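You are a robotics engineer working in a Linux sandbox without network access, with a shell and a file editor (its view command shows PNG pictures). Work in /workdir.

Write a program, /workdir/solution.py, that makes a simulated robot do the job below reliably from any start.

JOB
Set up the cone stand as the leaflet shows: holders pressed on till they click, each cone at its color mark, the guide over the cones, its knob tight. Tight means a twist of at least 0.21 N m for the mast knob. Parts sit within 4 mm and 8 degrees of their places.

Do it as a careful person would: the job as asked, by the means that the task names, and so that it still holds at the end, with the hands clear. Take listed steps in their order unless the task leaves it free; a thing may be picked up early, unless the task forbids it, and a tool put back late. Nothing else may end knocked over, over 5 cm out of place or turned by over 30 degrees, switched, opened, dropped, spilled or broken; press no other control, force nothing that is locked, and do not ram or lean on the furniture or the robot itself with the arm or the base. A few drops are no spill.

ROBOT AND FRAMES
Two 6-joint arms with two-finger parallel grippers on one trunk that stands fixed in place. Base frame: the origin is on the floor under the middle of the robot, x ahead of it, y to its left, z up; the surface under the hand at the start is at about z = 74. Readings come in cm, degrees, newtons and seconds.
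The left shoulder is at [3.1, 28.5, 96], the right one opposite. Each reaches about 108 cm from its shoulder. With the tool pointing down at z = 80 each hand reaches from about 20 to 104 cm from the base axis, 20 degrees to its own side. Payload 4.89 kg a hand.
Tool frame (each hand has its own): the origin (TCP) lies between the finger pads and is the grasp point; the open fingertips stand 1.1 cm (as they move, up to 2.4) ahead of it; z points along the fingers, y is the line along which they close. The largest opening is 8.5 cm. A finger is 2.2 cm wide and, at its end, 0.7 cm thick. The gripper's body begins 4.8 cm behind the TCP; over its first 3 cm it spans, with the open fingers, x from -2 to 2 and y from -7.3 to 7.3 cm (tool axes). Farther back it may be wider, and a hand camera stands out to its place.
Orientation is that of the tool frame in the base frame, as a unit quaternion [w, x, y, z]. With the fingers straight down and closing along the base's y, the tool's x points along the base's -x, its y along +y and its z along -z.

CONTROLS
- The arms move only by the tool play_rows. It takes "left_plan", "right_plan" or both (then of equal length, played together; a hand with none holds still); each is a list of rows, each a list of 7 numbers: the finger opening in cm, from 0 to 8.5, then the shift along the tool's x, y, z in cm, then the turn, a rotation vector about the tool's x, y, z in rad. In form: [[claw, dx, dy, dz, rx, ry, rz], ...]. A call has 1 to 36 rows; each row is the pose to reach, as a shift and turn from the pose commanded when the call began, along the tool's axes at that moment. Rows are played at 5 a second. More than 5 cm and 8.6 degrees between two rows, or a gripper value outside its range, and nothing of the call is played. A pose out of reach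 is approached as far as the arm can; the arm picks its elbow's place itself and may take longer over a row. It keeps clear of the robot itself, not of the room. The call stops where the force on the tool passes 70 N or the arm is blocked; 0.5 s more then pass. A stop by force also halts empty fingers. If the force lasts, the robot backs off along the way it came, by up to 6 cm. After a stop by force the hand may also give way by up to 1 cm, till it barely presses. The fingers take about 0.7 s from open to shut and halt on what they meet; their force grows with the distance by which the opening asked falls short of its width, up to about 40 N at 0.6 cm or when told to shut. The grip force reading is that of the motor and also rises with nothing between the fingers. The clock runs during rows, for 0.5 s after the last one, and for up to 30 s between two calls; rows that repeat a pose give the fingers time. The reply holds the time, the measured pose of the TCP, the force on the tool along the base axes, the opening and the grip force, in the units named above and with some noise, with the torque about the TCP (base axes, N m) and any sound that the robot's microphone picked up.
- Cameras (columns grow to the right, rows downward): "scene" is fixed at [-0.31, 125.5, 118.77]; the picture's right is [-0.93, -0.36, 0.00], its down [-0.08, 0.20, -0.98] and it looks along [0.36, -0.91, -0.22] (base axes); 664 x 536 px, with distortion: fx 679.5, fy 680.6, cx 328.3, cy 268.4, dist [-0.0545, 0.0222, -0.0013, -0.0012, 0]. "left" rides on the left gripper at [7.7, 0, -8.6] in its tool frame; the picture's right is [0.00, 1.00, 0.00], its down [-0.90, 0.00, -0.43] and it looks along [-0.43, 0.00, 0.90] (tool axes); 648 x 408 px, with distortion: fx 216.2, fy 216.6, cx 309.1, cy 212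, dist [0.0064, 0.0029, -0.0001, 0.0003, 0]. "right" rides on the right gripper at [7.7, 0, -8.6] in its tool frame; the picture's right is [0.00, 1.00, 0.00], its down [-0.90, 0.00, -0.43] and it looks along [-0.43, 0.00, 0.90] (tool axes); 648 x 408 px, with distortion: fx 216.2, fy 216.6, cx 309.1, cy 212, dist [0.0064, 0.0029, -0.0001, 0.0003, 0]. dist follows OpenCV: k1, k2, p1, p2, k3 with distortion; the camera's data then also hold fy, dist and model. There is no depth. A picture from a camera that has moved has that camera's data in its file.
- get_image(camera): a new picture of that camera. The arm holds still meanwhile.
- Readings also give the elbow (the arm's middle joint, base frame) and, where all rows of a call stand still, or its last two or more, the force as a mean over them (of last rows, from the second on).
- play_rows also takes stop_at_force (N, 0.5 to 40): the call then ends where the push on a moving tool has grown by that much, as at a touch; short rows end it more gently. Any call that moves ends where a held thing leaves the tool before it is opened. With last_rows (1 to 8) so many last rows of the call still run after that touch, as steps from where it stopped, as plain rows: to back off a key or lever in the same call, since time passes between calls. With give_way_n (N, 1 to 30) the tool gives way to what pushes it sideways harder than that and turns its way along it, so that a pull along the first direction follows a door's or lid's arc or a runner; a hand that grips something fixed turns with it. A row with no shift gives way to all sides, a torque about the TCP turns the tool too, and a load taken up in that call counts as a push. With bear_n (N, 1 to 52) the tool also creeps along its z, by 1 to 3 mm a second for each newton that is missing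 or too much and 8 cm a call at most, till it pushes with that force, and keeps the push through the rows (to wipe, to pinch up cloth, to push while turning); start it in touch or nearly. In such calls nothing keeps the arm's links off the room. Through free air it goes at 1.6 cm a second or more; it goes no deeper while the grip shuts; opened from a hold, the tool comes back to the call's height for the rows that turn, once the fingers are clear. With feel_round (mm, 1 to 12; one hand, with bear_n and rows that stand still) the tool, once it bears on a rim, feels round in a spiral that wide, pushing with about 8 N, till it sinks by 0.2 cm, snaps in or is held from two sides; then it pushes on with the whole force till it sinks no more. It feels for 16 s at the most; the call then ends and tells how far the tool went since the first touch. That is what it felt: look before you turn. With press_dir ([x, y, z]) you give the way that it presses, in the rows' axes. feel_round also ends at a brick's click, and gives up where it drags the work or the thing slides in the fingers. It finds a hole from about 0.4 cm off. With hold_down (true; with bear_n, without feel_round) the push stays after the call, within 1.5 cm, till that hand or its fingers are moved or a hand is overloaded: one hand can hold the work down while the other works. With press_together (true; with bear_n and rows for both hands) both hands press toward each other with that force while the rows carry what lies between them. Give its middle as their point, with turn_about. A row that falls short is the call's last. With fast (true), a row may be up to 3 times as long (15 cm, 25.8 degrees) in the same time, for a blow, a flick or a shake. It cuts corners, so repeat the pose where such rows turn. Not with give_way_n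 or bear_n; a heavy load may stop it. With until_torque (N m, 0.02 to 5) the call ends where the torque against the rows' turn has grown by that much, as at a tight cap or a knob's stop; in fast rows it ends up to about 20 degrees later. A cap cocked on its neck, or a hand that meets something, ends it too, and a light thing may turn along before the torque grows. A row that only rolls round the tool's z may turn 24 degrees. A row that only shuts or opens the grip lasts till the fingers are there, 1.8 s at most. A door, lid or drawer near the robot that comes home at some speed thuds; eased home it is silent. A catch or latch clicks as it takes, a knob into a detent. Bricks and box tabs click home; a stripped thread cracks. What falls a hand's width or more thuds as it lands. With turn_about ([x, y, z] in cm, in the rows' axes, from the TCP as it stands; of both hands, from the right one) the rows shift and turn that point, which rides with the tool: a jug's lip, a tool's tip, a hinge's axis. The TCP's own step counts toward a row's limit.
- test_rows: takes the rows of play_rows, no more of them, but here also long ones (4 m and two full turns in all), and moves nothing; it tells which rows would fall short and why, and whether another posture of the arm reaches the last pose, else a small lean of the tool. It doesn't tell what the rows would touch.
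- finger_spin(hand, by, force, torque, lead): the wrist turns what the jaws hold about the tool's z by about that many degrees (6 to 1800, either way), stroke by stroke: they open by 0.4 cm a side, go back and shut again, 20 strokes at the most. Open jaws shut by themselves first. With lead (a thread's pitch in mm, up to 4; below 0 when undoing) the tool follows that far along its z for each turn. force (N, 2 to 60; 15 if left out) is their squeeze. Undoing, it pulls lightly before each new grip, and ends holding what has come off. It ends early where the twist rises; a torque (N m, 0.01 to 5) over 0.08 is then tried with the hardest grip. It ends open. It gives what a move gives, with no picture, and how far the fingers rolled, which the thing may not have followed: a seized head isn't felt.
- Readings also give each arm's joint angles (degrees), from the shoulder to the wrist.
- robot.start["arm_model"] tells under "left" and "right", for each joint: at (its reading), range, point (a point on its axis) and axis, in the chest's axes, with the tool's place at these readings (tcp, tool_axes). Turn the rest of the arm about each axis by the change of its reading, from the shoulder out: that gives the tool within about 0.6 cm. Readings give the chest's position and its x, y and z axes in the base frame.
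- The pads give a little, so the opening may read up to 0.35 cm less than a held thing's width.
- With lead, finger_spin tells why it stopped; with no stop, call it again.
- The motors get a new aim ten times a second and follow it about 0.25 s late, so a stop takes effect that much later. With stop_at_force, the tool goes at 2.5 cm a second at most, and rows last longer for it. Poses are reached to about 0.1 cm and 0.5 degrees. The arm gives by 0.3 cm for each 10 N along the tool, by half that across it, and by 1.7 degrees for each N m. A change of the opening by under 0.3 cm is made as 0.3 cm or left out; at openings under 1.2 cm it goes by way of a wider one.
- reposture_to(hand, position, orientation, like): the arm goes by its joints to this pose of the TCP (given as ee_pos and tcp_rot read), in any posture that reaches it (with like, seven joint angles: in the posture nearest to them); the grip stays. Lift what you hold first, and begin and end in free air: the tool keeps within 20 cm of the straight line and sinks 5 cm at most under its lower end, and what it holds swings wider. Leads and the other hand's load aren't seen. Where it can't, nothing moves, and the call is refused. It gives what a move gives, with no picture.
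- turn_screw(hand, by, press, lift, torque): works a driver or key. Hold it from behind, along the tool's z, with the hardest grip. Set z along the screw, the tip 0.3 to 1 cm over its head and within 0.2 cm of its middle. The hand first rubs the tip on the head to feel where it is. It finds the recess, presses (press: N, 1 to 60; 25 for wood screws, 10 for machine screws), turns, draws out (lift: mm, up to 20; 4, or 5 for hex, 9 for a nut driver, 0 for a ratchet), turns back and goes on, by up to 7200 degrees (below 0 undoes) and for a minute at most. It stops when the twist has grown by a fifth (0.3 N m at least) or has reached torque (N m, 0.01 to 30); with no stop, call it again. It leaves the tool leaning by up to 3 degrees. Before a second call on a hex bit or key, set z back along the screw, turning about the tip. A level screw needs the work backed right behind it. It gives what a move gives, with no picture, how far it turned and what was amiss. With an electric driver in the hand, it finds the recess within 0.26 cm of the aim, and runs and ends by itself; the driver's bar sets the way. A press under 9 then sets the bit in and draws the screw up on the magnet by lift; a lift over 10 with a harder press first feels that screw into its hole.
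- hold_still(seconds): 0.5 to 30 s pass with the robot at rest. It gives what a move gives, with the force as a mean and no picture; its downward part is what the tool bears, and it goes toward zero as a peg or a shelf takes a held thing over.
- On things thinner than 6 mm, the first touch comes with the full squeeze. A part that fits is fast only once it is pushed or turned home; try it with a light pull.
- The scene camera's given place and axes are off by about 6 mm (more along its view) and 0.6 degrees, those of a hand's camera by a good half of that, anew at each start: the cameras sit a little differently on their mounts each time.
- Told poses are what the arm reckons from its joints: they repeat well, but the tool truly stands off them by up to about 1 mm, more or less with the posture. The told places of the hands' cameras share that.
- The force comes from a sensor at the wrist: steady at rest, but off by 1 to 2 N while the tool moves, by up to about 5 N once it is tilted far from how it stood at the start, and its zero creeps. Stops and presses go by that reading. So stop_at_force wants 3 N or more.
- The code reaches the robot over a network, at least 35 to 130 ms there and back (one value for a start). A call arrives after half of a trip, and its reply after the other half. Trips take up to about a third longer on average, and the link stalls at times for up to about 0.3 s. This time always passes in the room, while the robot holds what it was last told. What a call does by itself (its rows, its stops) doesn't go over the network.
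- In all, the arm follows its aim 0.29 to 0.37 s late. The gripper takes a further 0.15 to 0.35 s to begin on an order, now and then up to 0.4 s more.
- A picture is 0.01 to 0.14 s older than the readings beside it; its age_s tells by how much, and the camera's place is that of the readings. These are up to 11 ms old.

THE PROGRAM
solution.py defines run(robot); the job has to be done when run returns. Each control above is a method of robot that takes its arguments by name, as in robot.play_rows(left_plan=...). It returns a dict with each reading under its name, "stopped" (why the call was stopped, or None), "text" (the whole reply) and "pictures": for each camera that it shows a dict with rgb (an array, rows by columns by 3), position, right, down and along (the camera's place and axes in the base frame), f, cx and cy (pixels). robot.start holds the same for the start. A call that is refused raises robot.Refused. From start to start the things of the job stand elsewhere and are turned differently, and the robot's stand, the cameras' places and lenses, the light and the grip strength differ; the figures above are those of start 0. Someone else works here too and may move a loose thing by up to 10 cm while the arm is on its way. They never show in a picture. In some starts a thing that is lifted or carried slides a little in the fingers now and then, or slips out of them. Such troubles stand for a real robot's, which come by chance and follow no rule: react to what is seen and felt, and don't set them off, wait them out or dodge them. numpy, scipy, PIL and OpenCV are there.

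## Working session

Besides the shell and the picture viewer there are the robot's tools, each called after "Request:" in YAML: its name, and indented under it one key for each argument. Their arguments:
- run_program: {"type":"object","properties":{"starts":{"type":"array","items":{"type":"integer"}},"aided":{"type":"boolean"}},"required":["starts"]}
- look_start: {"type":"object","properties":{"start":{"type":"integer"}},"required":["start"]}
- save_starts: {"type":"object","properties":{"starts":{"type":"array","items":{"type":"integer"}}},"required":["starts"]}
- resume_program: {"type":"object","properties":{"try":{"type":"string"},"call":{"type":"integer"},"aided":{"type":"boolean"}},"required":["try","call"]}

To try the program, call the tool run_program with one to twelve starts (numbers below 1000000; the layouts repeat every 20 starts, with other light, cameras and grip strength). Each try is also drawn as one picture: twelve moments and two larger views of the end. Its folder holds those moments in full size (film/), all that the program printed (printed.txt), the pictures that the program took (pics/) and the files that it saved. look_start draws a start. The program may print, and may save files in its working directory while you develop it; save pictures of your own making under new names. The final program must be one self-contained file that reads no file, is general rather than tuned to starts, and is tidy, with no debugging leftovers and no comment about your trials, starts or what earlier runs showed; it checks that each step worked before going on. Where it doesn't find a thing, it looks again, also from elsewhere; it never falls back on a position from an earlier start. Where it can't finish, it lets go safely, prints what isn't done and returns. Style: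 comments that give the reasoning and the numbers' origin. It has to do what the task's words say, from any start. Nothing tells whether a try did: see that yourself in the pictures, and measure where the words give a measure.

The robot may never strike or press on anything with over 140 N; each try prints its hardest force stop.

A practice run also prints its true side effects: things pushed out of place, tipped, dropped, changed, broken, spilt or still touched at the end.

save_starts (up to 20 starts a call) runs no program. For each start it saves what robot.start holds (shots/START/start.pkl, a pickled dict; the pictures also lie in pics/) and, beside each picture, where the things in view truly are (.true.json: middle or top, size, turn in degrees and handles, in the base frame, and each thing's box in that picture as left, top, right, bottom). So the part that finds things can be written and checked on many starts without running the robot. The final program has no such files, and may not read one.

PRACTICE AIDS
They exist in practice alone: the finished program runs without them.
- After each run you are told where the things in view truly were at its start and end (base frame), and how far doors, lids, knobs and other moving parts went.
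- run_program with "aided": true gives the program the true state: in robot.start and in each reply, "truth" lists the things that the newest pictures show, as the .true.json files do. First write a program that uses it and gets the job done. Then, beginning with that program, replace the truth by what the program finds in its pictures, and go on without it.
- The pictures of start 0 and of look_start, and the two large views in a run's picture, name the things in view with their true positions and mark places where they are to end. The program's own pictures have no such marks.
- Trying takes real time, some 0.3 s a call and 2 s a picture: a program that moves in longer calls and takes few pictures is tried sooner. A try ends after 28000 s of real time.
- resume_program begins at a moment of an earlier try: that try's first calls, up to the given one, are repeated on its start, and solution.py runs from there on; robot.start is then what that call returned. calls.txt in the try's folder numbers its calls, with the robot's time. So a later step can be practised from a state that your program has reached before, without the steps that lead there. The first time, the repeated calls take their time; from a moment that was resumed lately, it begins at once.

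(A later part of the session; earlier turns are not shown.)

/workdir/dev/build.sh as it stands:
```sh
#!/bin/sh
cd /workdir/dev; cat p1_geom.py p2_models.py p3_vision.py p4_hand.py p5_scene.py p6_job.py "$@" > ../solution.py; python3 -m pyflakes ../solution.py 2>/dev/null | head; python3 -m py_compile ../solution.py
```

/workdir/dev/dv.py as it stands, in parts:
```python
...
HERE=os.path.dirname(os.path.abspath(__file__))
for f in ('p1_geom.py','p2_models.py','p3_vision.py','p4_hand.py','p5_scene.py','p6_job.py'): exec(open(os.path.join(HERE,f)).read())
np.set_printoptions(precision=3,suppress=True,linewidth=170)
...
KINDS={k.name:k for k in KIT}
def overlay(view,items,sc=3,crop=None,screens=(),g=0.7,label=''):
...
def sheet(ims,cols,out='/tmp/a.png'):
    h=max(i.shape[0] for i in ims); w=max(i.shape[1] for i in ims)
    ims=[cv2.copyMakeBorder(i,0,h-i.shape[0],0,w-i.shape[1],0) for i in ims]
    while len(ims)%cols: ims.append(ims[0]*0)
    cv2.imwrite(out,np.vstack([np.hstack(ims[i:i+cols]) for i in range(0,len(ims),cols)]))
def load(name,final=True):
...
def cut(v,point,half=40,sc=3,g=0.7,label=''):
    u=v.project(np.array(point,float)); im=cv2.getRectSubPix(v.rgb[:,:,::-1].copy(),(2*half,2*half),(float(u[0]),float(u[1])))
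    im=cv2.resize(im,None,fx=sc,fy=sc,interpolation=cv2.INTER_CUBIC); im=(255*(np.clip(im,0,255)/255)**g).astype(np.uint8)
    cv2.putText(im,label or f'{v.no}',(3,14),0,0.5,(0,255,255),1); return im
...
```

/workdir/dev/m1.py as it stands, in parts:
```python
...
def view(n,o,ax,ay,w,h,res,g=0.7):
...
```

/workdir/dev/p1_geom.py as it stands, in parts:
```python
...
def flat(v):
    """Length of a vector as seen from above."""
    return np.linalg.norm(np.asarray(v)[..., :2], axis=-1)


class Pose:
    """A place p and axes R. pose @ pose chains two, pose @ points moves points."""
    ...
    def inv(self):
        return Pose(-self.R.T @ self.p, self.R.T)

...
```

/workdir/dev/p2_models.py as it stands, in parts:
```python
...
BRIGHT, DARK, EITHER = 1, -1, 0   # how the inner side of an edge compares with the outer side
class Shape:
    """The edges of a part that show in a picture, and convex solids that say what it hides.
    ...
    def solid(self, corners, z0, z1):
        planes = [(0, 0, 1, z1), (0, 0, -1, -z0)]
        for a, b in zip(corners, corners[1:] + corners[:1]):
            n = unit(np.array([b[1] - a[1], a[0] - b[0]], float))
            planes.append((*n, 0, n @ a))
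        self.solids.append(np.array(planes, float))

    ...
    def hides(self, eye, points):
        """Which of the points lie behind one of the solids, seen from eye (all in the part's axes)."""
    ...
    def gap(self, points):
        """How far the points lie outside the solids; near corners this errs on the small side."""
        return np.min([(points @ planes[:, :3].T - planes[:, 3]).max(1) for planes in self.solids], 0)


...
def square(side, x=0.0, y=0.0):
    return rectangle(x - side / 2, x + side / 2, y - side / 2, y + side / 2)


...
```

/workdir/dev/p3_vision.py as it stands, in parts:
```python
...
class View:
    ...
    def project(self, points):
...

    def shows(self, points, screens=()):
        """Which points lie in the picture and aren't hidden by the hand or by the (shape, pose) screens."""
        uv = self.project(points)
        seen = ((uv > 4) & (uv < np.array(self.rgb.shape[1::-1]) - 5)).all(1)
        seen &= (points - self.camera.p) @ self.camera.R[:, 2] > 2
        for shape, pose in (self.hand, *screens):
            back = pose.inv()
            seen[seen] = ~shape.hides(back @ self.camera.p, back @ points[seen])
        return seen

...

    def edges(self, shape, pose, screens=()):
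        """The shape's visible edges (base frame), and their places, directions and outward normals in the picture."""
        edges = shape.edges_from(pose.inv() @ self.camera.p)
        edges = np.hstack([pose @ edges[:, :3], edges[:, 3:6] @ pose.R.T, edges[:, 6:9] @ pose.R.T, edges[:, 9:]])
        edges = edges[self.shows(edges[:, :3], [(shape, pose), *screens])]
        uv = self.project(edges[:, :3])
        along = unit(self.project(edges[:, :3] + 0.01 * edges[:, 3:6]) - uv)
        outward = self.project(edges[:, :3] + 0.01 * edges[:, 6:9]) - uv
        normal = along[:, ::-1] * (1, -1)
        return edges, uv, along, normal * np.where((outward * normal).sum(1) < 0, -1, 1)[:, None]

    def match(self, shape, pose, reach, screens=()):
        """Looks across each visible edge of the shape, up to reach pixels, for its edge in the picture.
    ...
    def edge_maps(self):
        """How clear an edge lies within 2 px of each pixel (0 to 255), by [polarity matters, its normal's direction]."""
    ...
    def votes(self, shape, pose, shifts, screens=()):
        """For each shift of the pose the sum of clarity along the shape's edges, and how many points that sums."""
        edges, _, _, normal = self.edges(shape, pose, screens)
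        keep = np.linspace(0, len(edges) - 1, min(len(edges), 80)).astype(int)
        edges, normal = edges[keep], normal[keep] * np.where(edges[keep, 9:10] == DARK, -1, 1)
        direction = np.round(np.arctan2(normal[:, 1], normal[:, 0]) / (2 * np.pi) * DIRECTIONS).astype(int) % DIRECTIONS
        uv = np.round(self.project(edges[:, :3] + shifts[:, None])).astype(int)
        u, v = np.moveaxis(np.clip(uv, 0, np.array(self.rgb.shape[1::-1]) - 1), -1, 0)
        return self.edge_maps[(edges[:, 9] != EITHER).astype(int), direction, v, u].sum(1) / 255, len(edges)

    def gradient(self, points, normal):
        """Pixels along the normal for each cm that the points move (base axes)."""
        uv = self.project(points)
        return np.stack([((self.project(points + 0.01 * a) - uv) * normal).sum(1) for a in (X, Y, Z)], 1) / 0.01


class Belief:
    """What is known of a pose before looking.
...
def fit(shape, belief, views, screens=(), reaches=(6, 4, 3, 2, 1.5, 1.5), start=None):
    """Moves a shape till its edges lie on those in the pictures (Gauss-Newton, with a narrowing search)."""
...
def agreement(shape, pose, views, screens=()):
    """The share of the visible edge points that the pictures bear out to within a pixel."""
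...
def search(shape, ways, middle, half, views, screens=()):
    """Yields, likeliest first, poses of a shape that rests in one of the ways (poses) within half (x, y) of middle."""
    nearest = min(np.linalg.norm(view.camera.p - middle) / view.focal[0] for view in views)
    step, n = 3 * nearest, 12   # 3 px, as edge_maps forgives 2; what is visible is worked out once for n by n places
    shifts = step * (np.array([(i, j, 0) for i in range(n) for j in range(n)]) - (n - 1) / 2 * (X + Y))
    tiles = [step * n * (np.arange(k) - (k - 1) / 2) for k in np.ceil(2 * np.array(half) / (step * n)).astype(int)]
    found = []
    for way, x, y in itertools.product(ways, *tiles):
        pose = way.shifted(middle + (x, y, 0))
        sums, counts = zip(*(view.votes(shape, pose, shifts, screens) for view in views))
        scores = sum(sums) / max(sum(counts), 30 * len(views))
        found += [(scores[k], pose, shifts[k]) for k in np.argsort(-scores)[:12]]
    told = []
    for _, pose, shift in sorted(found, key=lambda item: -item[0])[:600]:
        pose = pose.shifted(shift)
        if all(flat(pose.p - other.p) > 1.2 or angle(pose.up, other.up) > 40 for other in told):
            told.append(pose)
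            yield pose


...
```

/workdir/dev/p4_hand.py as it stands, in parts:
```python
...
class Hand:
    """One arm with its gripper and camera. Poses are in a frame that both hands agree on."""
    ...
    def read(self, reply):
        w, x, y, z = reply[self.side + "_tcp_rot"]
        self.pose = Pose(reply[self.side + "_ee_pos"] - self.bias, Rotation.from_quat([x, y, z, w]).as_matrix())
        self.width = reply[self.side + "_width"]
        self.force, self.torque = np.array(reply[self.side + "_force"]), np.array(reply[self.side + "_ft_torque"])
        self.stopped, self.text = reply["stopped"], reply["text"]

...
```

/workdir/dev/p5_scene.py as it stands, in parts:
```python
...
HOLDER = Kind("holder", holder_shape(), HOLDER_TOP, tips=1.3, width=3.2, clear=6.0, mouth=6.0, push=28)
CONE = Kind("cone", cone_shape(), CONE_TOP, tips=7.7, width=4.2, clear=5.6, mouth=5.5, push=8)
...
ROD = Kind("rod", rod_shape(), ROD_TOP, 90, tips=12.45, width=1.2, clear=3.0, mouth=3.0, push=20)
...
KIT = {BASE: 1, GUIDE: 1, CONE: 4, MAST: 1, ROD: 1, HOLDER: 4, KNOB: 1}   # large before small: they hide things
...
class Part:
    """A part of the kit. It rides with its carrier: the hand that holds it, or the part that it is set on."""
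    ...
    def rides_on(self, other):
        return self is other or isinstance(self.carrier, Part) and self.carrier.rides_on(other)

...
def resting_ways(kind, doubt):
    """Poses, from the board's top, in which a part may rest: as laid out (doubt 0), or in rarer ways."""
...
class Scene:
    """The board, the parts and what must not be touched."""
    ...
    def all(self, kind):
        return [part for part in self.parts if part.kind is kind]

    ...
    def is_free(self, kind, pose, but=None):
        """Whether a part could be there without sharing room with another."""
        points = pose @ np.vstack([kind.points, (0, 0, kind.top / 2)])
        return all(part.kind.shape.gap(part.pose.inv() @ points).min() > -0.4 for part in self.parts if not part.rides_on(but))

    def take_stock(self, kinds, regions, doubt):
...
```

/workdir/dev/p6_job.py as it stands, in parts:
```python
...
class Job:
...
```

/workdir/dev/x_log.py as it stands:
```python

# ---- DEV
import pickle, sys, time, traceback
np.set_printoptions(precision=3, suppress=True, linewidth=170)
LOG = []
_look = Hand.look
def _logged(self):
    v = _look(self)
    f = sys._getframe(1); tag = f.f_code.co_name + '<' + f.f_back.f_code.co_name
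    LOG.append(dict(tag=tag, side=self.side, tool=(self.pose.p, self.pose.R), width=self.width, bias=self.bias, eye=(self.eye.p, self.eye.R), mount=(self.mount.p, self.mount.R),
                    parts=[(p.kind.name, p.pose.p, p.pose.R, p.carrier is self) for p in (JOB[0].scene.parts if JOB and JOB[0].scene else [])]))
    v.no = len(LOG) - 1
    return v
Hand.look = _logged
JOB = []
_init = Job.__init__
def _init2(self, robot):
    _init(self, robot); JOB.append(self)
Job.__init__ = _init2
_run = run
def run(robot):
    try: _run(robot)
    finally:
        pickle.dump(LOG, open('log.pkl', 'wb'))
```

```bash
cd /workdir && ls runs && head -c 6000 runs/013_start0/printed.txt; cat dev/t5.py dev/t4.py; ls runs/013_start0 shots/0
```

```text
002_start1
003_start0
004_start0
005_start0
006_start0
007_start0
008_start0
009_start0
010_start1
010_start18
010_start6
011_start16
011_start18
011_start7
012_start7
013_start0
left [ 0.208 -0.115 -0.789] [-0.036  0.345  0.265] [array([60.775,  6.68 , 74.909]), array([49.932,  6.597, 75.899])] [0.82 0.81 0.86 0.83 0.9  0.8  0.86 0.93 0.86 0.81]
right [-0.122 -0.29   0.116] [ 0.06   0.133 -0.015] [array([60.815,  6.655, 74.927]), array([49.969,  6.555, 75.924])] [0.77 0.78 0.84 0.8  0.86 0.76 0.82 0.87 0.81 0.78]
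MOUNT holder [ 56.476 -16.071  74.913]
   track holder 0.84 [ 56.487 -16.059  74.918] 0.4 0.0 20
   plan holder right 0.24 heading 0 lean 0
   track holder 0.77 [ 56.484 -16.071  74.925] 0.4 0.0 20
   track holder 0.63 [ 56.478 -16.056  74.933] 0.4 0.0 22
   grip 0.6 pad [-0.045  0.013  0.04 ] foot [-0.05   0.023  0.04 ] rot [-0.236 -0.115  0.019] | ref-table [-0.166  0.023  0.274] 24
   measure base 0.75 moved [ 0.008  0.002 -0.028] top [60.779  6.684 82.481] yaw 0.5 tilt 0.0 24
   peck 0 sunk 1.05 off [-0.01  -0.037] [-0.4 -0.1 -0.3] None
   press 28 left [-0.049  0.046  0.076] [-10.7  -5.9  27.4] True
   measure base 0.71 moved [ 0.057 -0.033 -0.005] top [60.836  6.652 82.476] yaw 0.4 tilt 0.0 25
MOUNT holder [ 46.479 -26.856  74.918]
   track holder 0.84 [ 46.488 -26.821  74.92 ] 0.4 0.0 26
   plan holder right 0.05 heading 0 lean 0
   track holder 0.77 [ 46.474 -26.839  74.925] 0.4 0.0 26
   track holder 0.68 [ 46.463 -26.804  74.922] 0.4 0.0 28
   grip 0.63 pad [-0.04   0.012  0.046] foot [-0.045  0.009  0.046] rot [ 0.073 -0.113 -0.008] | ref-table [-0.168  0.019  0.246] 30
   measure base 0.75 moved [-0.019  0.009  0.   ] top [60.816  6.661 82.476] yaw 0.4 tilt 0.0 30
   peck 0 sunk 1.0 off [-0.029  0.03 ] [-0.8 -0.3  0. ] None
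   press 28 left [-0.026  0.027  0.037] [-7.3 -5.1 26.8] True
   measure base 0.76 moved [0.018 0.004 0.005] top [60.833  6.665 82.482] yaw 0.4 tilt 0.0 31
MOUNT holder [ 59.719 -30.939  74.907]
   track holder 0.84 [ 59.734 -30.924  74.91 ] 0.4 0.0 32
   plan holder right 0.0 heading 0 lean 0
   track holder 0.78 [ 59.73  -30.928  74.925] 0.4 0.0 32
   track holder 0.63 [ 59.706 -30.916  74.938] 0.4 0.0 34
   grip 0.66 pad [-0.064  0.012  0.082] foot [-0.057  0.021  0.081] rot [-0.221  0.166  0.016] | ref-table [-0.142  0.028  0.204] 36
   measure base 0.76 moved [-0.037  0.019  0.011] top [60.796  6.682 82.493] yaw 0.4 tilt 0.0 36
   peck 0 sunk 1.01 off [-0.032 -0.025] [-0.3  0.3  0. ] None
   press 28 left [-0.026  0.002  0.005] [-8.8 -2.8 28.3] True
   measure base 0.79 moved [ 0.033 -0.013  0.015] top [60.829  6.667 82.508] yaw 0.4 tilt 0.0 37
MOUNT holder [ 42.767 -34.864  74.9  ]
   track holder 0.85 [ 42.762 -34.843  74.9  ] 0.4 0.0 38
   plan holder right 0.0 heading 0 lean 0
   track holder 0.74 [ 42.747 -34.869  74.925] 0.4 0.0 38
   track holder 0.66 [ 42.751 -34.861  74.935] 0.4 0.0 40
   grip 0.59 pad [ 0.043  0.015 -0.101] foot [ 0.003  0.002 -0.099] rot [ 0.319 -0.963 -0.025] | ref-table [-0.156 -0.003  0.256] 42
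   measure base 0.74 moved [-0.048  0.018 -0.005] top [60.783  6.684 82.503] yaw 0.5 tilt 0.0 42
   peck 0 sunk 1.0 off [-0.008  0.025] [-0.1 -0.1  0. ] None
   press 28 left [-0.031  0.058  0.035] [-8.  -4.4 27.1] True
   measure base 0.76 moved [ 0.027 -0.002 -0.014] top [60.81   6.684 82.489] yaw 0.5 tilt 0.0 43
MOUNT cone [59.732 44.759 74.942]
   track cone 0.86 [59.736 44.747 74.946] 0.4 0.0 44
   plan cone left 0.0 heading 0 lean 0
   track cone 0.82 [59.73  44.768 75.13 ] 0.4 0.4 44
   track cone 0.79 [59.722 44.768 75.117] 1.4 0.4 46
   grip 0.77 pad [ 0.019  0.005 -0.028] foot [ 0.005  0.014 -0.028] rot [-0.058 -0.092  0.   ] | ref-table [ 0.003  0.017 -0.013] 48
   measure base 0.81 moved [ 0.016 -0.011 -0.008] top [60.826  6.673 82.481] yaw 0.4 tilt 0.0 48
   peck 0 sunk 0.98 off [ 0.019 -0.028] [ 0.3  0.1 -0.6] None
   press 8 left [ 0.034 -0.004  0.236] [-2.3 -0.3  7.2] False
   measure base 0.81 moved [-0.015  0.012  0.   ] top [60.81   6.686 82.481] yaw 0.4 tilt 0.0 49
   measure cone 0.76 moved [0.055 0.021 0.028] top [60.825 17.955 88.308] yaw 0.4 tilt 0.2 49
MOUNT cone [50.732 28.471 74.956]
   track cone 0.83 [50.799 28.475 74.962] 0.4 0.0 50
   plan cone left 0.13 heading 0 lean 0
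   track cone 0.8 [50.777 28.506 75.124] 0.4 0.4 50
   track cone 0.84 [50.733 28.501 75.11 ] 1.4 0.4 52
   grip 0.75 pad [-0.006 -0.003  0.009] foot [ 0.004 -0.013  0.009] rot [ 0.069  0.066 -0.   ] | ref-table [-0.02   0.02   0.007] 54
   measure base 0.78 moved [ 0.023  0.004 -0.005] top [60.833  6.689 82.476] yaw 0.4 tilt 0.0 54
   peck 0 sunk 0.97 off [ 0.106 -0.035] [ 0.  -0.4  0.1] None
   press 8 left [0.055 0.057 0.254] [-1.6  0.4  7.4] False
   press 11.6 left [0.075 0.047 0.254] [-2.1  0.8  9.4] False
   press 15.2 left [0.124 0.025 0.244] [-2.9  0.9 13.9] False
   measure base 0.78 moved [ 0.023 -0.004 -0.01 ] top [60.856  6.685 82.466] yaw 0.4 tilt 0.0 55
   measure cone 0.74 moved [0.051 0.028 0.023] top [61.027 10.438 88.288] yaw 0.4 tilt 0.7 55
MOUNT cone [60.85  30.232 74.937]
   track cone 0.8 [60.9   30.274 74.942] 0.5 0.0 56
   plan cone left 0.11 heading 0 lean 0
   track cone 0.8 [60.9   30.287 74.934] 0.5 0.0 56
   track cone 0.64 [60.897 30.317 74.949] 0.5 0.0 58
   grip 0.76 pad [-0.017 -0.004  0.03 ] foot [ 0.01  -0.019  0.031] rot [ 0.098  0.177 -0.   ] | ref-table [ 0.121  0.021 -0.184] 60
   measure base 0.81 moved [ 0.007  0.02  -0.003] top [60.863  6.704 82.463] yaw 0.4 tilt 0.0 60
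   peck 0 sunk 0.96 off [ 0.02 -0.  ] [ 0.2 -0.6  0. ] None
   press 8 left [0.063 0.016 0.066] [-1.4  0.5  7.2] False
   measure base 0.8 moved [-0.033 -0.011 -0.007] top [60.831  6.692 82.457] yaw 0.4 tilt 0.0 61
   measure cone 0.77 moved [0.019 0.043 0.025] top [60.919  3.046 88.281] yaw 0.4 tilt 0.4 61
MOUNT cone [47.799 43.47  74.957]
   track cone 0.91 [47.866 43.462 74.962] 0.5 0.0 62
   plan cone left 0.08 heading 0 lean 0
   track cone 0.87 [47.886 43.457 74.933] 0.5 0.0 62
   track cone 0.69 [47.907 43.514 74.95 ] 0.5 0.0 64
   grip 0.74 pad [-0.023  0.003  0.033] foot [-0.005 -0.014  0.033] rot [0.108 0.122 0.001] | ref-table [ 0.139  0.021 -0.183] 66
   measure base 0.82 moved [# offline planning over all layouts
exec(open('dv.py').read())
class FakeRobot:
    def __init__(s,d): s.start=d
def truth(s):
    th={}
    for c in ['scene','left','right']:
        for t in json.load(open(f'../shots/{s}/pics/000_{c}.true.json'))['things']: th[(t['name'],tuple(t['centre']))]=t
    return list(th.values())
def fake_move(self,goal,step=3.5): self.pose=goal; self.width=self.opening if self.opening else self.width; PATH.append(goal)
Hand.move=fake_move
NM={'cone stand base':BASE,'thread guide':GUIDE,'thread cone':CONE,'lower mast':MAST,'mast rod':ROD,'cone holder':HOLDER,'mast knob':KNOB}
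import io,contextlib
for s in map(int,sys.argv[1:]) if sys.argv[1:] else range(20):
    d=pickle.load(open(f'../shots/{s}/start.pkl','rb')); T=truth(s); job=Job(FakeRobot(d)); PATH=[]
    b=[t for t in T if t['name']=='cone stand board'][0]; sc=job.scene=Scene(Pose((*b['centre'][:2],74.9)))
    for t in T:
        k=NM.get(t['name'])
        if k:
            yaw=t['yaw']+90 if k.period else 0
            sc.add(Part(k,Pose((*t['centre'][:2],74.9+k.rest),turn(Z,yaw))@Pose(({BASE:-1.75,GUIDE:2.9}.get(k,0),0,0))),[]) if k is not CONE else sc.parts.append(Part(k,Pose((*t['centre'][:2],74.9))))
    base=sc.all(BASE)[0]; out=[]; t0=time.time()
    def mount(part,target,seat):
        seat=np.array(seat,float); kind=part.kind; sp=job.seat_pose(part,target,seat)
        try:
            with contextlib.redirect_stdout(io.StringIO()): hand,tool=job.plan(part,sp)
            planned=part.pose@tool; hand.opening=kind.width+2.3
            job.travel(hand,planned.shifted(-(kind.top-kind.tips+1.5)*planned.up)); hand.move(planned); hand.opening=0; hand.width=kind.width; part.put(part.pose,hand)
            _,like=job.best_turn(hand,part,sp,part.local.inv(),kind.width+1.3,kind.clear+2,45*(kind is KNOB))
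            goal=sp@like@part.local.inv(); n=len(PATH)
            for side in (-4,4,0) if target.kind in (MAST,ROD,GUIDE) else (0,):
                job.travel(hand,goal.shifted(Z*(kind.clear+1.5)+side*goal.R[:,1]))
            top=max(p.p[2] for p in PATH[n:])-planned.p[2]
            out.append(f"{kind.name[0]}:{hand.side[0].upper()}{round(angle(tool.up,-Z)*np.sign(tool.R[2,0]+1e-9)*-1)}/{heading(planned):.0f}>{heading(goal):.0f}^{top:.0f}")
            hand.move(goal); part.put(sp,target); hand.opening=hand.width=kind.width+1.3
            hand.move(hand.pose.shifted(-(kind.top-kind.tips+2)*hand.pose.up))
        except Trouble as t:
            out.append(f'{kind.name}:FAIL {t}'); part.put(sp,target)
    H=[]
    for y,h in zip(PIN_Y,sorted(sc.all(HOLDER),key=lambda p:flat(p.middle-base.middle))): mount(h,base,(0,y,PLATE_TOP)); H.append(h)
    for c,h in zip(sc.all(CONE),H): mount(c,h,(0,0,FLANGE_TOP))
    m,r,g,k=[(sc.all(k)+[None])[0] for k in (MAST,ROD,GUIDE,KNOB)]
    mount(m,base,(SOCKET_X,0,PLATE_TOP)); mount(r,m,(0,0,11)); mount(g,r,(0,0,COLLAR_TOP))
    if k: mount(k,g,(0,0,HUB_TOP))
    print(s,sc.board.p[:2],' '.join(out),f'{time.time()-t0:.0f}s')
exec(open('dv.py').read())
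TR={'010_start1':(62.9-1.75,1.8),'010_start6':(78.1-1.75,-4.0),'011_start18':(78.1-1.75,11),'011_start7':(78.5-1.75,11.3),'011_start16':(77.1-1.748,3.4-.09)}
for name,tr in TR.items():
    V=load(name,False)
    for side in('left','right'):
        W=[v for v in V if v.side==side and v.parts and v.no<17 and 'look_over' not in v.tag and np.allclose((v.told.inv()@v.camera).p,0)][-5:]
        A=np.vstack([np.hstack([v.tool.R,np.eye(3)]) for v in W]); b=np.concatenate([v.told.p-v.tool.p for v in W]); x=np.linalg.lstsq(A,b,rcond=None)[0]
        things=[(KINDS[n].shape,Belief(p,(1,1,.3,.05,.05,2))) for n,p,_ in W[0].parts]
        m,ps=calibrate(W,things,Pose()); e1=ps[0].p-[*tr,74.9]
        for v in W: v.told.p=v.tool@np.array([7.66,0,-8.59])
        m2,ps=calibrate(W,things,Pose()); e2=ps[0].p-[*tr,74.9]
        print(name,side,len(W),'nom',x[:3],'delta',x[3:],'res',np.abs(A@x-b).max().round(3),'| err',e1,'->',e2,m.p-m2.p)
runs/013_start0:
calls.txt
film
film.png
log.pkl
pics
printed.txt
solution.py

shots/0:
pics
start.pkl
```

View /workdir/start0/pics/000_scene.png

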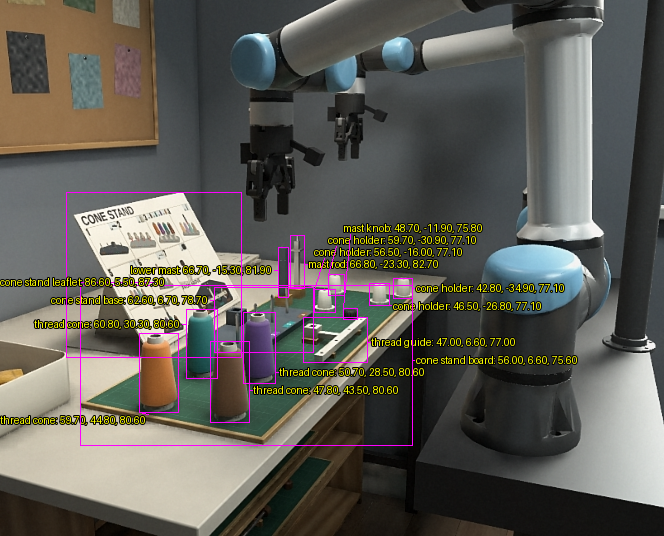

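```bash
cd /workdir/dev && cat > t6.py <<'EOF'
exec(open('dv.py').read())
V=load('013_start0')
for v in V[:22]: print(v.no,v.tag,v.side,v.tool.p)
W=[v for v in V if 'look_over' in v.tag and v.side=='right']
g=Pose((66.8,-23.3,74.9))
ims=[]
for v in W:
    print(v.no,agreement(ROD.shape,g,[v]))
p=fit(ROD.shape,Belief(g,(1,1,.02,.5,.5,4)),W); print(p.p,p.yaw,p.tilt,agreement(ROD.shape,p,W),[agreement(ROD.shape,p,[v]) for v in W])
for v in W: ims+= [overlay(v,[(ROD.shape,p)],sc=4,crop=(400,400),label=str(v.no))]
for v in W: ims+= [cut(v,p@(0,0,8),50,4)]
sheet(ims,3)
ways=resting_ways(ROD,0)
for k,q in zip(range(12),search(ROD.shape,ways,np.array([56,6.6-24,74.9]),(22,26),W)): print(q.p,q.yaw,agreement(ROD.shape,q,W))
EOF
python3 t6.py
```

```text
0 survey<assemble left [ 57.97  24.06 109.97]
1 survey<assemble right [ 57.92  -23.996 109.952]
2 look_from<calibrate_camera left [ 60.28   6.56 102.93]
3 look_from<calibrate_camera left [55.27  6.58 93.93]
4 look_from<calibrate_camera left [53.34  6.53 93.95]
5 look_from<calibrate_camera left [50.18  6.59 93.93]
6 look_from<calibrate_camera left [53.29  6.55 93.92]
7 look_from<calibrate_camera left [55.33  6.6  93.95]
8 look_from<look_over left [52.   23.54 99.83]
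9 look_from<look_over left [ 59.08  35.65 107.84]
10 look_from<look_over left [51.96 46.54 99.93]
11 look_from<calibrate_camera right [ 60.05    6.674 103.032]
12 look_from<calibrate_camera right [55.19   6.554 93.852]
13 look_from<calibrate_camera right [53.23   6.664 93.872]
14 look_from<calibrate_camera right [50.24   6.614 93.952]
15 look_from<calibrate_camera right [53.25   6.614 93.842]
16 look_from<calibrate_camera right [55.22   6.584 93.882]
17 look_from<look_over right [ 52.48  -10.446  99.832]
18 look_from<look_over right [ 59.44  -22.436 107.862]
19 look_from<look_over right [ 52.56  -33.476  99.962]
20 look_from<locate right [ 56.43  -23.046  94.832]
21 pick<mount right [ 56.5   -16.106  83.252]
17 0.42981489686315877
18 0.7360783214564651
19 0.6622235552203185
[ 66.761 -23.284  74.903] 0.6196530316035046 0.31663886396234703 0.7061501397405163 [np.float64(0.4676926793113811), np.float64(0.7484649783110642), np.float64(0.7203498964848057)]
[43.811  0.262 74.9  ] -15.000000000000002 0.15742422806234033
[43.811 -1.231 74.9  ] -15.000000000000002 0.16882520522601527
[43.811  2.252 74.9  ] -15.000000000000002 0.1612424441569751
[ 79.632 -16.654  74.9  ] 0.0 0.22110275451967543
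[ 66.696 -15.161  74.9  ] 0.0 0.27509646718164843
[43.811  3.744 74.9  ] -15.000000000000002 0.18147040709356063
[ 78.139 -17.151  74.9  ] 15.000000000000002 0.23367434190716863
[32.368 -9.689 74.9  ] -15.000000000000002 0.0
[ 68.189 -15.659  74.9  ] 0.0 0.1955980225347962
[ 72.169 -14.166  74.9  ] 15.000000000000002 0.1792845523770321
[ 69.682 -14.166  74.9  ] -15.000000000000002 0.23741340476396972
[42.318  3.744 74.9  ] 0.0 0.17226202612821806
```

View /tmp/a.png

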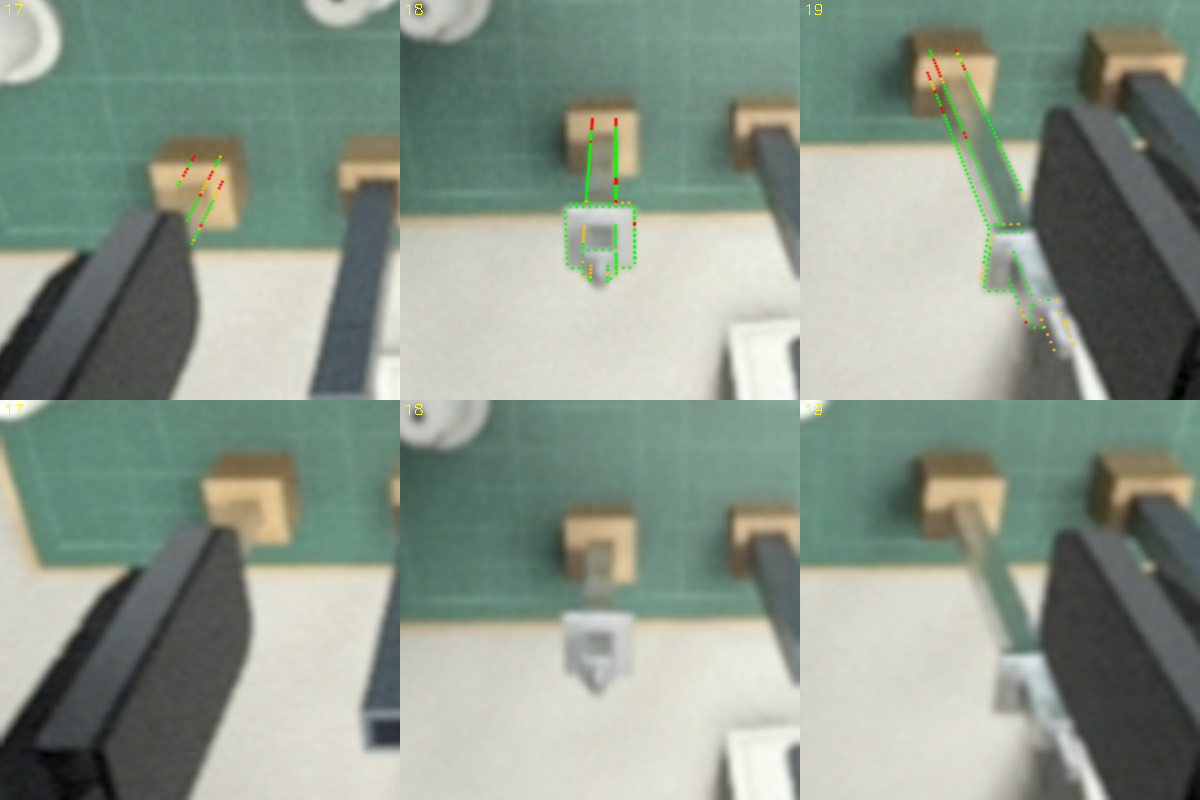

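```bash
cd /workdir/dev && python3 - <<'EOF'
import re
s=open('p3_vision.py').read()
s=s.replace('''    def shows(self, points, screens=()):
        """Which points lie in the picture and aren't hidden by the hand or by the (shape, pose) screens."""
        uv = self.project(points)
        seen = ((uv > 4) & (uv < np.array(self.rgb.shape[1::-1]) - 5)).all(1)
        seen &= (points - self.camera.p) @ self.camera.R[:, 2] > 2
        for shape, pose in (self.hand, *screens):
''','''    def pixels(self, points):
        uv = np.clip(np.round(self.project(points)), 0, np.array(self.rgb.shape[1::-1]) - 1).astype(int)
        return uv[..., 1], uv[..., 0]

    @cached_property
    def beyond_hand(self):
        """Which pixels show the room, and not the hand or the picture's border."""
        rows, columns = self.rgb.shape[:2]
        uv = np.mgrid[1.5:columns:4, 1.5:rows:4].T
        rays = np.dstack([(uv - self.centre) / self.focal, np.ones(uv.shape[:2])])
        shape, pose = self.hand
        camera = pose.inv() @ self.camera
        hidden = shape.hides(camera.p, camera @ (30 * rays.reshape(-1, 3))).reshape(uv.shape[:2])
        return np.pad(np.kron(~hidden, np.ones((4, 4), bool))[4:rows - 4, 4:columns - 4], 4)

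    def shows(self, points, screens=(), past_hand=False):
        """Which points lie in the picture and aren't hidden by the hand or by the (shape, pose) screens."""
        seen = (points - self.camera.p) @ self.camera.R[:, 2] > 2
        if not past_hand:
            uv = self.project(points)
            seen &= ((uv > 4) & (uv < np.array(self.rgb.shape[1::-1]) - 5)).all(1)
            screens = (self.hand, *screens)
        for shape, pose in screens:
''')
s=s.replace('''    def edges(self, shape, pose, screens=()):''','''    def edges(self, shape, pose, screens=(), past_hand=False):''')
s=s.replace('''edges = edges[self.shows(edges[:, :3], [(shape, pose), *screens])]''','''edges = edges[self.shows(edges[:, :3], [(shape, pose), *screens], past_hand)]''')
s=s.replace('''        edges, _, _, normal = self.edges(shape, pose, screens)
        keep''','''        edges, _, _, normal = self.edges(shape, pose, screens, past_hand=True)
        keep''')
s=s.replace('''        uv = np.round(self.project(edges[:, :3] + shifts[:, None])).astype(int)
        u, v = np.moveaxis(np.clip(uv, 0, np.array(self.rgb.shape[1::-1]) - 1), -1, 0)
        return self.edge_maps[(edges[:, 9] != EITHER).astype(int), direction, v, u].sum(1) / 255, len(edges)
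''','''        v, u = self.pixels(edges[:, :3] + shifts[:, None])
        seen = self.beyond_hand[v, u]
        return (seen * self.edge_maps[(edges[:, 9] != EITHER).astype(int), direction, v, u]).sum(1) / 255, seen.sum(1)
''')
s=s.replace('''    nearest = min(np.linalg.norm(view.camera.p - middle) / view.focal[0] for view in views)
''','''    top = middle + Z * max((way @ shape.edges[:, :3])[:, 2].max() for way in ways)
    nearest = min(np.linalg.norm(view.camera.p - top) / view.focal[0] for view in views)
''')
s=s.replace('''scores = sum(sums) / max(sum(counts), 30 * len(views))''','''scores = sum(sums) / np.maximum(sum(counts), 30 * len(views))''')
open('p3_vision.py','w').write(s)
s=open('p5_scene.py').read()
s=s.replace('''        """Whether a part could be there without sharing room with another."""
        points = pose @ np.vstack([kind.points, (0, 0, kind.top / 2)])
        return all(part.kind.shape.gap(part.pose.inv() @ points).min() > -0.4 for part in self.parts if not part.rides_on(but))
''','''        """Whether a part could be there without sharing room with another, or with the leaflet."""
        points = pose @ np.vstack([kind.points, (0, 0, kind.top / 2)])
        others = [(part.kind.shape, part.pose) for part in self.parts if not part.rides_on(but)]
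        return all(shape.gap(at.inv() @ points).min() > -0.5 for shape, at in [(self.room, self.board), *others])
''')
open('p5_scene.py','w').write(s)
EOF
cat t3.py; python3 t6.py | tail -13
```

```text
exec(open('dv.py').read())
ims=[]
for name,p,ax in (('011_start7',(66.5,-31.8,76.9),X),('011_start16',(54,-23.1,76.8),-Y),('010_start1',(61.9,-41.1,76.9),X),('010_start6',(63.7,-47.4,76.8),X)):
    V=load(name); R=[v for v in V if v.side=='right' and 'look_over' in v.tag][:3]
    sc=Scene(Pose((0,0,R[0].parts[0][1].p[2])))
    Rm=turn(ax,19); pose=Pose(np.array(p)-Rm@[0,0,2.1],Rm)
    f=fit(HOLDER.shape,Belief(pose,(1,1,.4,10,10,4)),R)
    print(name,f.p,f.tilt,agreement(HOLDER.shape,f,R),[round(agreement(HOLDER.shape,f,[v]),2) for v in R],[ (round(float(a[0])/max(a[1],1),2)) for a in (v.votes(HOLDER.shape,f,np.zeros((1,3))) for v in R)])
    ims+=[overlay(v,[(HOLDER.shape,f)],4,(300,300)) for v in R]
    for g in search(HOLDER.shape,resting_ways(HOLDER,1),np.array([*p[:2],sc.board.p[2]]),(10,10),R,(),5):
        s,q=sc.refine(HOLDER,g,R,()); print('   ',g.p,round(g.tilt),[ (round(float(a[0])/max(a[1],1),2)) for a in (v.votes(HOLDER.shape,g,np.zeros((1,3))) for v in R)],'->',round(s,2),q.p,round(q.tilt))
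sheet(ims,3)
[ 66.761 -23.284  74.903] 0.6196530316035046 0.31663886396234703 0.7061501397405163 [np.float64(0.4676926793113811), np.float64(0.7484649783110642), np.float64(0.7203498964848057)]
[ 66.465 -15.307  74.9  ] 0.0 0.23090420137881756
[ 66.787 -23.357  74.9  ] 15.000000000000002 0.4081676822694955
[ 68.076 -15.629  74.9  ] 0.0 0.21922862043001112
[43.602  1.76  74.9  ] 15.000000000000002 0.23552555408746312
[43.602 -4.036 74.9  ] 15.000000000000002 0.2205574147199787
[43.602 -2.748 74.9  ] 15.000000000000002 0.2357738734105414
[43.602 -1.46  74.9  ] 0.0 0.14251107208620753
[43.602  0.472 74.9  ] 0.0 0.1658589754261204
[43.602  3.048 74.9  ] 0.0 0.1599386358818342
[43.602  4.658 74.9  ] 0.0 0.15138425334736436
[ 67.11  -14.019  74.9  ] -15.000000000000002 0.24992206396217445
[ 79.024 -16.273  74.9  ] 0.0 0.21699088816343695
```

```bash
cd /workdir/dev && cat >> x_log.py <<'EOF'
# state snapshots for resume_program
class Counted:
    def __init__(s, r, n=0): s.r, s.n, s.start = r, n, r.start; s.Refused = r.Refused
    def __getattr__(s, k):
        f = getattr(s.r, k)
        def g(**kw):
            s.n += 1
            return f(**kw)
        return g
def _pp(p): return None if p is None else (p.p, p.R)
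def snapshot(job, tag):
    sc = job.scene
    own = lambda c: None if c is None else ('hand', job.hands.index(c)) if isinstance(c, Hand) else ('part', sc.parts.index(c))
    st = dict(hands=[dict(side=h.side, outward=h.outward, shoulder=h.shoulder, bias=h.bias, opening=h.opening, width=h.width, force=h.force, torque=h.torque, mount=_pp(h.mount), eye=_pp(h.eye), pose=_pp(h.pose)) for h in job.hands],
              board=_pp(sc.board), marks=job.marks, blocks=[_pp(p) for _, p in sc.blocks],
              parts=[dict(kind=p.kind.name, carrier=own(p.carrier), local=_pp(p.local), colour=p.colour, seen=_pp(getattr(p, 'seen', None)), home=_pp(getattr(p, 'home', None))) for p in sc.parts])
    n = job.hands[0].robot.n
    print('SNAP', tag, 'call', n)
    pickle.dump(st, open(f'snap_{n}.pkl', 'wb'))
def restore(robot, path):
    st = pickle.load(open(path, 'rb')); job = Job.__new__(Job); job.hands = []; JOB.append(job)
    for d in st['hands']:
        h = Hand.__new__(Hand); h.robot = robot; h.__dict__.update(d)
        for k in ('mount', 'eye', 'pose'): setattr(h, k, Pose(*d[k]))
        job.hands.append(h)
    sc = job.scene = Scene(Pose(*st['board'])); job.marks = st['marks']
    kinds = {k.name: k for k in KIT}
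    for d in st['parts']:
        p = Part(kinds[d['kind']], Pose(*d['local'])); p.colour = d['colour']
        for k in ('seen', 'home'): setattr(p, k, d[k] and Pose(*d[k]))
        sc.parts.append(p)
    for d, p in zip(st['parts'], sc.parts):
        if d['carrier']: p.carrier = (job.hands if d['carrier'][0] == 'hand' else sc.parts)[d['carrier'][1]]
    for b in st['blocks']:
        s = Shape(); s.solid(square(3.6), 0, 2.4); sc.blocks.append((s, Pose(*b)))
    return job
for _name in ('mount', 'tighten'):
    def _wrap(f, name):
        def g(self, *a, **k):
            snapshot(self, name + ' ' + [x for x in a if isinstance(x, Part)][0].kind.name)
            return f(self, *a, **k)
        return g
    setattr(Job, _name, _wrap(getattr(Job, _name), _name))
_run2 = run
def run(robot): _run2(Counted(robot))
EOF
./build.sh x_log.py
```

```text
(no output)
```

Request:
run_program:
  starts: [0]
  aided: true

```text
start 0: the program ran to its end; ended at 333 s after 195 calls; force stops 0; side effects: stand cone purple is still touched; picture: runs/014_start0/film.png
truly, at the start (base frame, cm): cone stand base middle [62.6, 6.7, 78.7], turned -90.0 degrees; thread cone middle [59.7, 44.8, 80.6], turned 145.0 degrees; thread cone middle [50.7, 28.5, 80.6], turned 177.0 degrees; thread cone middle [60.8, 30.3, 80.6], turned 144.0 degrees; thread cone middle [47.8, 43.5, 80.6], turned 114.0 degrees; lower mast middle [66.7, -15.3, 81.9], turned -90.0 degrees; mast rod middle [66.8, -23.3, 82.7], turned -90.0 degrees; thread guide middle [47.0, 6.6, 77.0], turned -90.0 degrees; cone holder middle [46.5, -26.8, 77.1], turned 90.0 degrees; cone holder middle [42.8, -34.9, 77.1], turned 17.0 degrees; cone holder middle [56.5, -16.0, 77.1], turned 45.0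 degrees; cone holder middle [59.7, -30.9, 77.1], turned 136.0 degrees; mast knob middle [48.7, -11.9, 75.8], turned 90.0 degrees; cone stand board middle [56.0, 6.6, 75.6], turned -90.0 degrees; cone stand leaflet middle [86.6, 5.5, 87.3], turned -85.0 degrees
truly, at the end (base frame, cm): cone stand base middle [62.6, 6.7, 78.7], turned -90.0 degrees; thread cone middle [60.7, 17.9, 82.7], turned 145.0 degrees; thread cone middle [61.0, 10.4, 82.7], turned 160.0 degrees; thread cone middle [60.9, 30.3, 80.6], turned 144.0 degrees; thread cone middle [47.9, 43.5, 80.6], turned 114.0 degrees; lower mast middle [66.7, -15.3, 81.9], turned -90.0 degrees; mast rod middle [66.8, -23.3, 82.7], turned -90.0 degrees; thread guide middle [47.1, 6.6, 77.0], turned -90.0 degrees; cone holder middle [60.8, 10.4, 78.7], turned 90.0 degrees; cone holder middle [60.9, -4.5, 78.7], turned 17.0 degrees; cone holder middle [60.7, 18.0, 78.7], turned 43.0 degrees; cone holder middle [60.8, 2.9, 78.7], turned 137.0 degrees; mast knob middle [48.7, -11.9, 75.8], turned 90.0 degrees; cone stand board middle [56.1, 6.6, 75.6], turned -90.0 degrees; cone stand leaflet middle [86.6, 5.5, 87.3], turned -85.0 degrees
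 [-0.046 -0.012] [-0.1 -0.1  0. ] None
   press 28 left [-0.039  0.009  0.014] [-8.2 -4.9 28.1] True
   measure base 0.77 moved [-0.017  0.022 -0.003] top [60.778  6.68  82.489] yaw 0.3 tilt 0.1 37
SNAP mount holder call 127
MOUNT holder [ 42.722 -34.864  74.891]
   track holder 0.85 [ 42.719 -34.822  74.89 ] 0.4 0.0 38
   plan holder right 0.0 heading 0 lean 0
   track holder 0.73 [ 42.714 -34.851  74.913] 0.4 0.0 38
   track holder 0.64 [ 42.712 -34.86   74.917] 0.4 0.0 40
   grip 0.63 pad [-0.028  0.029  0.015] foot [-0.036  0.007  0.016] rot [ 0.525 -0.198 -0.051] | ref-table [-0.154  0.009  0.254] 42
   measure base 0.73 moved [ 0.006 -0.013 -0.01 ] top [60.786  6.668 82.48 ] yaw 0.4 tilt 0.1 42
   peck 0 sunk 1.03 off [-0.011 -0.013] [ 0.   0.1 -0.2] None
   press 28 left [-0.068  0.035  0.039] [-8.5 -1.6 28.6] True
   measure base 0.78 moved [ 0.012  0.035 -0.01 ] top [60.798  6.705 82.469] yaw 0.5 tilt 0.0 43
SNAP mount cone call 151
MOUNT cone [59.742 44.792 74.93 ]
   track cone 0.85 [59.752 44.751 74.936] 0.4 0.0 44
   plan cone left 0.0 heading 0 lean 0
   track cone 0.85 [59.761 44.764 74.922] 0.4 0.0 44
   track cone 0.73 [59.766 44.778 74.942] 0.5 0.0 46
   grip 0.76 pad [ 0.017  0.006 -0.029] foot [ 0.002  0.016 -0.029] rot [-0.066 -0.097  0.   ] | ref-table [ 0.085  0.009 -0.13 ] 48
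   measure base 0.8 moved [ 0.033 -0.037 -0.01 ] top [60.83   6.666 82.459] yaw 0.6 tilt 0.1 48
   peck 0 sunk 1.07 off [ 0.058 -0.011] [-0.3 -0.1 -0.2] None
   press 8 left [ 0.057 -0.011  0.082] [-1.9  0.4  7.3] False
   measure base 0.8 moved [ 0.029 -0.004 -0.009] top [60.858  6.661 82.45 ] yaw 0.5 tilt 0.1 49
   measure cone 0.82 moved [-0.033 -0.023  0.031] top [60.771 17.905 88.285] yaw 0.5 tilt 0.2 49
SNAP mount cone call 175
MOUNT cone [50.75  28.479 74.933]
   track cone 0.8 [50.767 28.486 74.938] 0.5 0.0 50
   plan cone left 0.15 heading 0 lean 0
   track cone 0.79 [50.771 28.495 75.117] 0.5 0.4 50
   track cone 0.83 [50.755 28.502 75.105] 2.0 0.4 52
   grip 0.73 pad [-0.01  -0.007  0.014] foot [ 0.002 -0.021  0.014] rot [ 0.095  0.079 -0.001] | ref-table [-0.023  0.026  0.013] 54
   measure base 0.8 moved [0.001 0.001 0.003] top [60.859  6.662 82.454] yaw 0.4 tilt 0.1 54
   peck 0 sunk 1.0 off [ 0.027 -0.03 ] [ 0.  -0.4 -0.3] None
   press 8 left [0.054 0.016 0.251] [-1.2  0.2  4.9] False
   press 11.6 left [ 0.072 -0.014  0.251] [-2.   1.2 11.5] False
   press 15.2 left [ 0.103 -0.03   0.251] [-1.8  2.  13.4] False
TROUBLE the cone doesn't go home
```

```bash
cd /workdir/dev && cat > m5.py <<'EOF'
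exec(open('dv.py').read())
# residual per edge group: solve for (radial, z) corrections jointly with xy of each instance
def study(kind,names,maxd=45):
    obs=[]
    for name in names:
        V=load(name); seen={}
        for v in V:
            if v.no<8: continue
            loose=[(n,p) for n,p,h in V[21].parts if n==kind.name]
            for k,(n,p) in enumerate(loose):
                if any(n2==n and not h and flat(p2.p-p.p)<0.5 and abs(p2.p[2]-p.p[2])<0.5 for n2,p2,h in v.parts) or v.no<20:
                    if np.linalg.norm(v.camera.p-p.p)<maxd and v.width>kind.width+1: seen.setdefault(k,(p,[]))[1].append(v)
        zb=[p for n,p,h in V[21].parts if n=='base'][0].p[2]
        for k,(p,W) in seen.items():
            sc=[(KINDS[n].shape,q) for n,q,h in V[21].parts if flat(q.p-p.p)>0.5]
            q=fit(kind.shape,Belief(Pose((*p.p[:2],zb)),(1,1,.001,.01,.01,1)),W,sc); obs.append((q,W,sc))
    groups=sorted({int(g) for q,W,sc in obs for v in W for g in v.edges(kind.shape,q,sc)[0][:,10]})
    n=3*len(groups)+2*len(obs); A=[];b=[]; G=[]
    for i,(q,W,sc) in enumerate(obs):
        for v in W:
            e,nm,o,w=v.match(kind.shape,q,3,sc)
            if not len(e): continue
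            g=v.gradient(e[:,:3],nm); r=np.zeros((len(e),n))
            for j in range(len(e)):
                k=3*groups.index(int(e[j,10])); r[j,k]=g[j]@e[j,6:9]
                if e[j,10]>=0: r[j,k+1]=g[j,2]
                else: r[j,k+2]=r[j,k]*(e[j,2]-q.p[2]-kind.top/2)
                r[j,3*len(groups)+2*i:3*len(groups)+2*i+2]=g[j,:2]
            A.append(r*np.sqrt(w)[:,None]); b.append(o*np.sqrt(w)); G.append(np.c_[e[:,10],w])
    A=np.vstack(A); b=np.concatenate(b); G=np.vstack(G); ww=np.ones(len(b))
    for it in range(8):
        H=(A*ww[:,None]).T@A+np.eye(n)*1; x=np.linalg.solve(H,(A*ww[:,None]).T@b); res=A@x-b; ww=1/(1+(res/0.6)**2)**2
    for k,g in enumerate(groups): print(kind.name,g,'dr %.3f dz %.3f dslope %.4f'%tuple(x[3*k:3*k+3]),'n',(G[:,0]==g).sum(),'w %.2f'%G[G[:,0]==g,1].mean(),'res %.2f'%np.median(np.abs(res[(G[:,0]==g)&(G[:,1]>0.2)])))
    print(x[3*len(groups):].reshape(-1,2).T,[len(W) for q,W,sc in obs])
    return obs
obs=study(CONE,['013_start0','014_start0']); o2=study(HOLDER,['013_start0','014_start0'])
ims=[]
for q,W,sc in obs[:2]:
    W=sorted(W,key=lambda v:np.linalg.norm(v.camera.p-q.p))[:3]
    ims+=[overlay(v,[(CONE.shape,q)],4,(420,520),label=str(v.no)) for v in W]
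sheet(ims,3)
EOF
python3 m5.py
```

```text
cone -1 dr 0.029 dz 0.000 dslope -0.0019 n 5624 w 0.92 res 0.22
cone 0 dr -0.002 dz 0.148 dslope 0.0000 n 2165 w 0.88 res 0.30
cone 1 dr 0.011 dz 0.105 dslope 0.0000 n 2029 w 0.93 res 0.23
cone 2 dr -0.017 dz 0.109 dslope 0.0000 n 1436 w 1.00 res 0.22
cone 3 dr 0.010 dz 0.103 dslope 0.0000 n 1479 w 0.65 res 0.30
[[ 0.002 -0.032  0.008 -0.014 -0.    -0.037  0.001 -0.006]
 [-0.005  0.012  0.     0.009  0.001  0.005 -0.004  0.003]] [19, 7, 16, 20, 12, 7, 16, 16]
holder -1 dr 0.006 dz 0.000 dslope 0.0044 n 2328 w 0.84 res 0.36
holder 0 dr 0.009 dz 0.443 dslope 0.0000 n 2744 w 0.98 res 0.25
holder 1 dr 0.020 dz -0.011 dslope 0.0000 n 4140 w 0.98 res 0.20
holder 2 dr -0.052 dz -0.004 dslope 0.0000 n 2429 w 0.83 res 0.49
holder 3 dr -0.016 dz 0.001 dslope 0.0000 n 1312 w 1.00 res 0.26
[[ 0.011 -0.002  0.005 -0.004  0.011 -0.003  0.003 -0.005]
 [-0.008 -0.004 -0.004 -0.011 -0.005 -0.005 -0.004 -0.008]] [12, 13, 13, 17, 12, 13, 13, 17]
```

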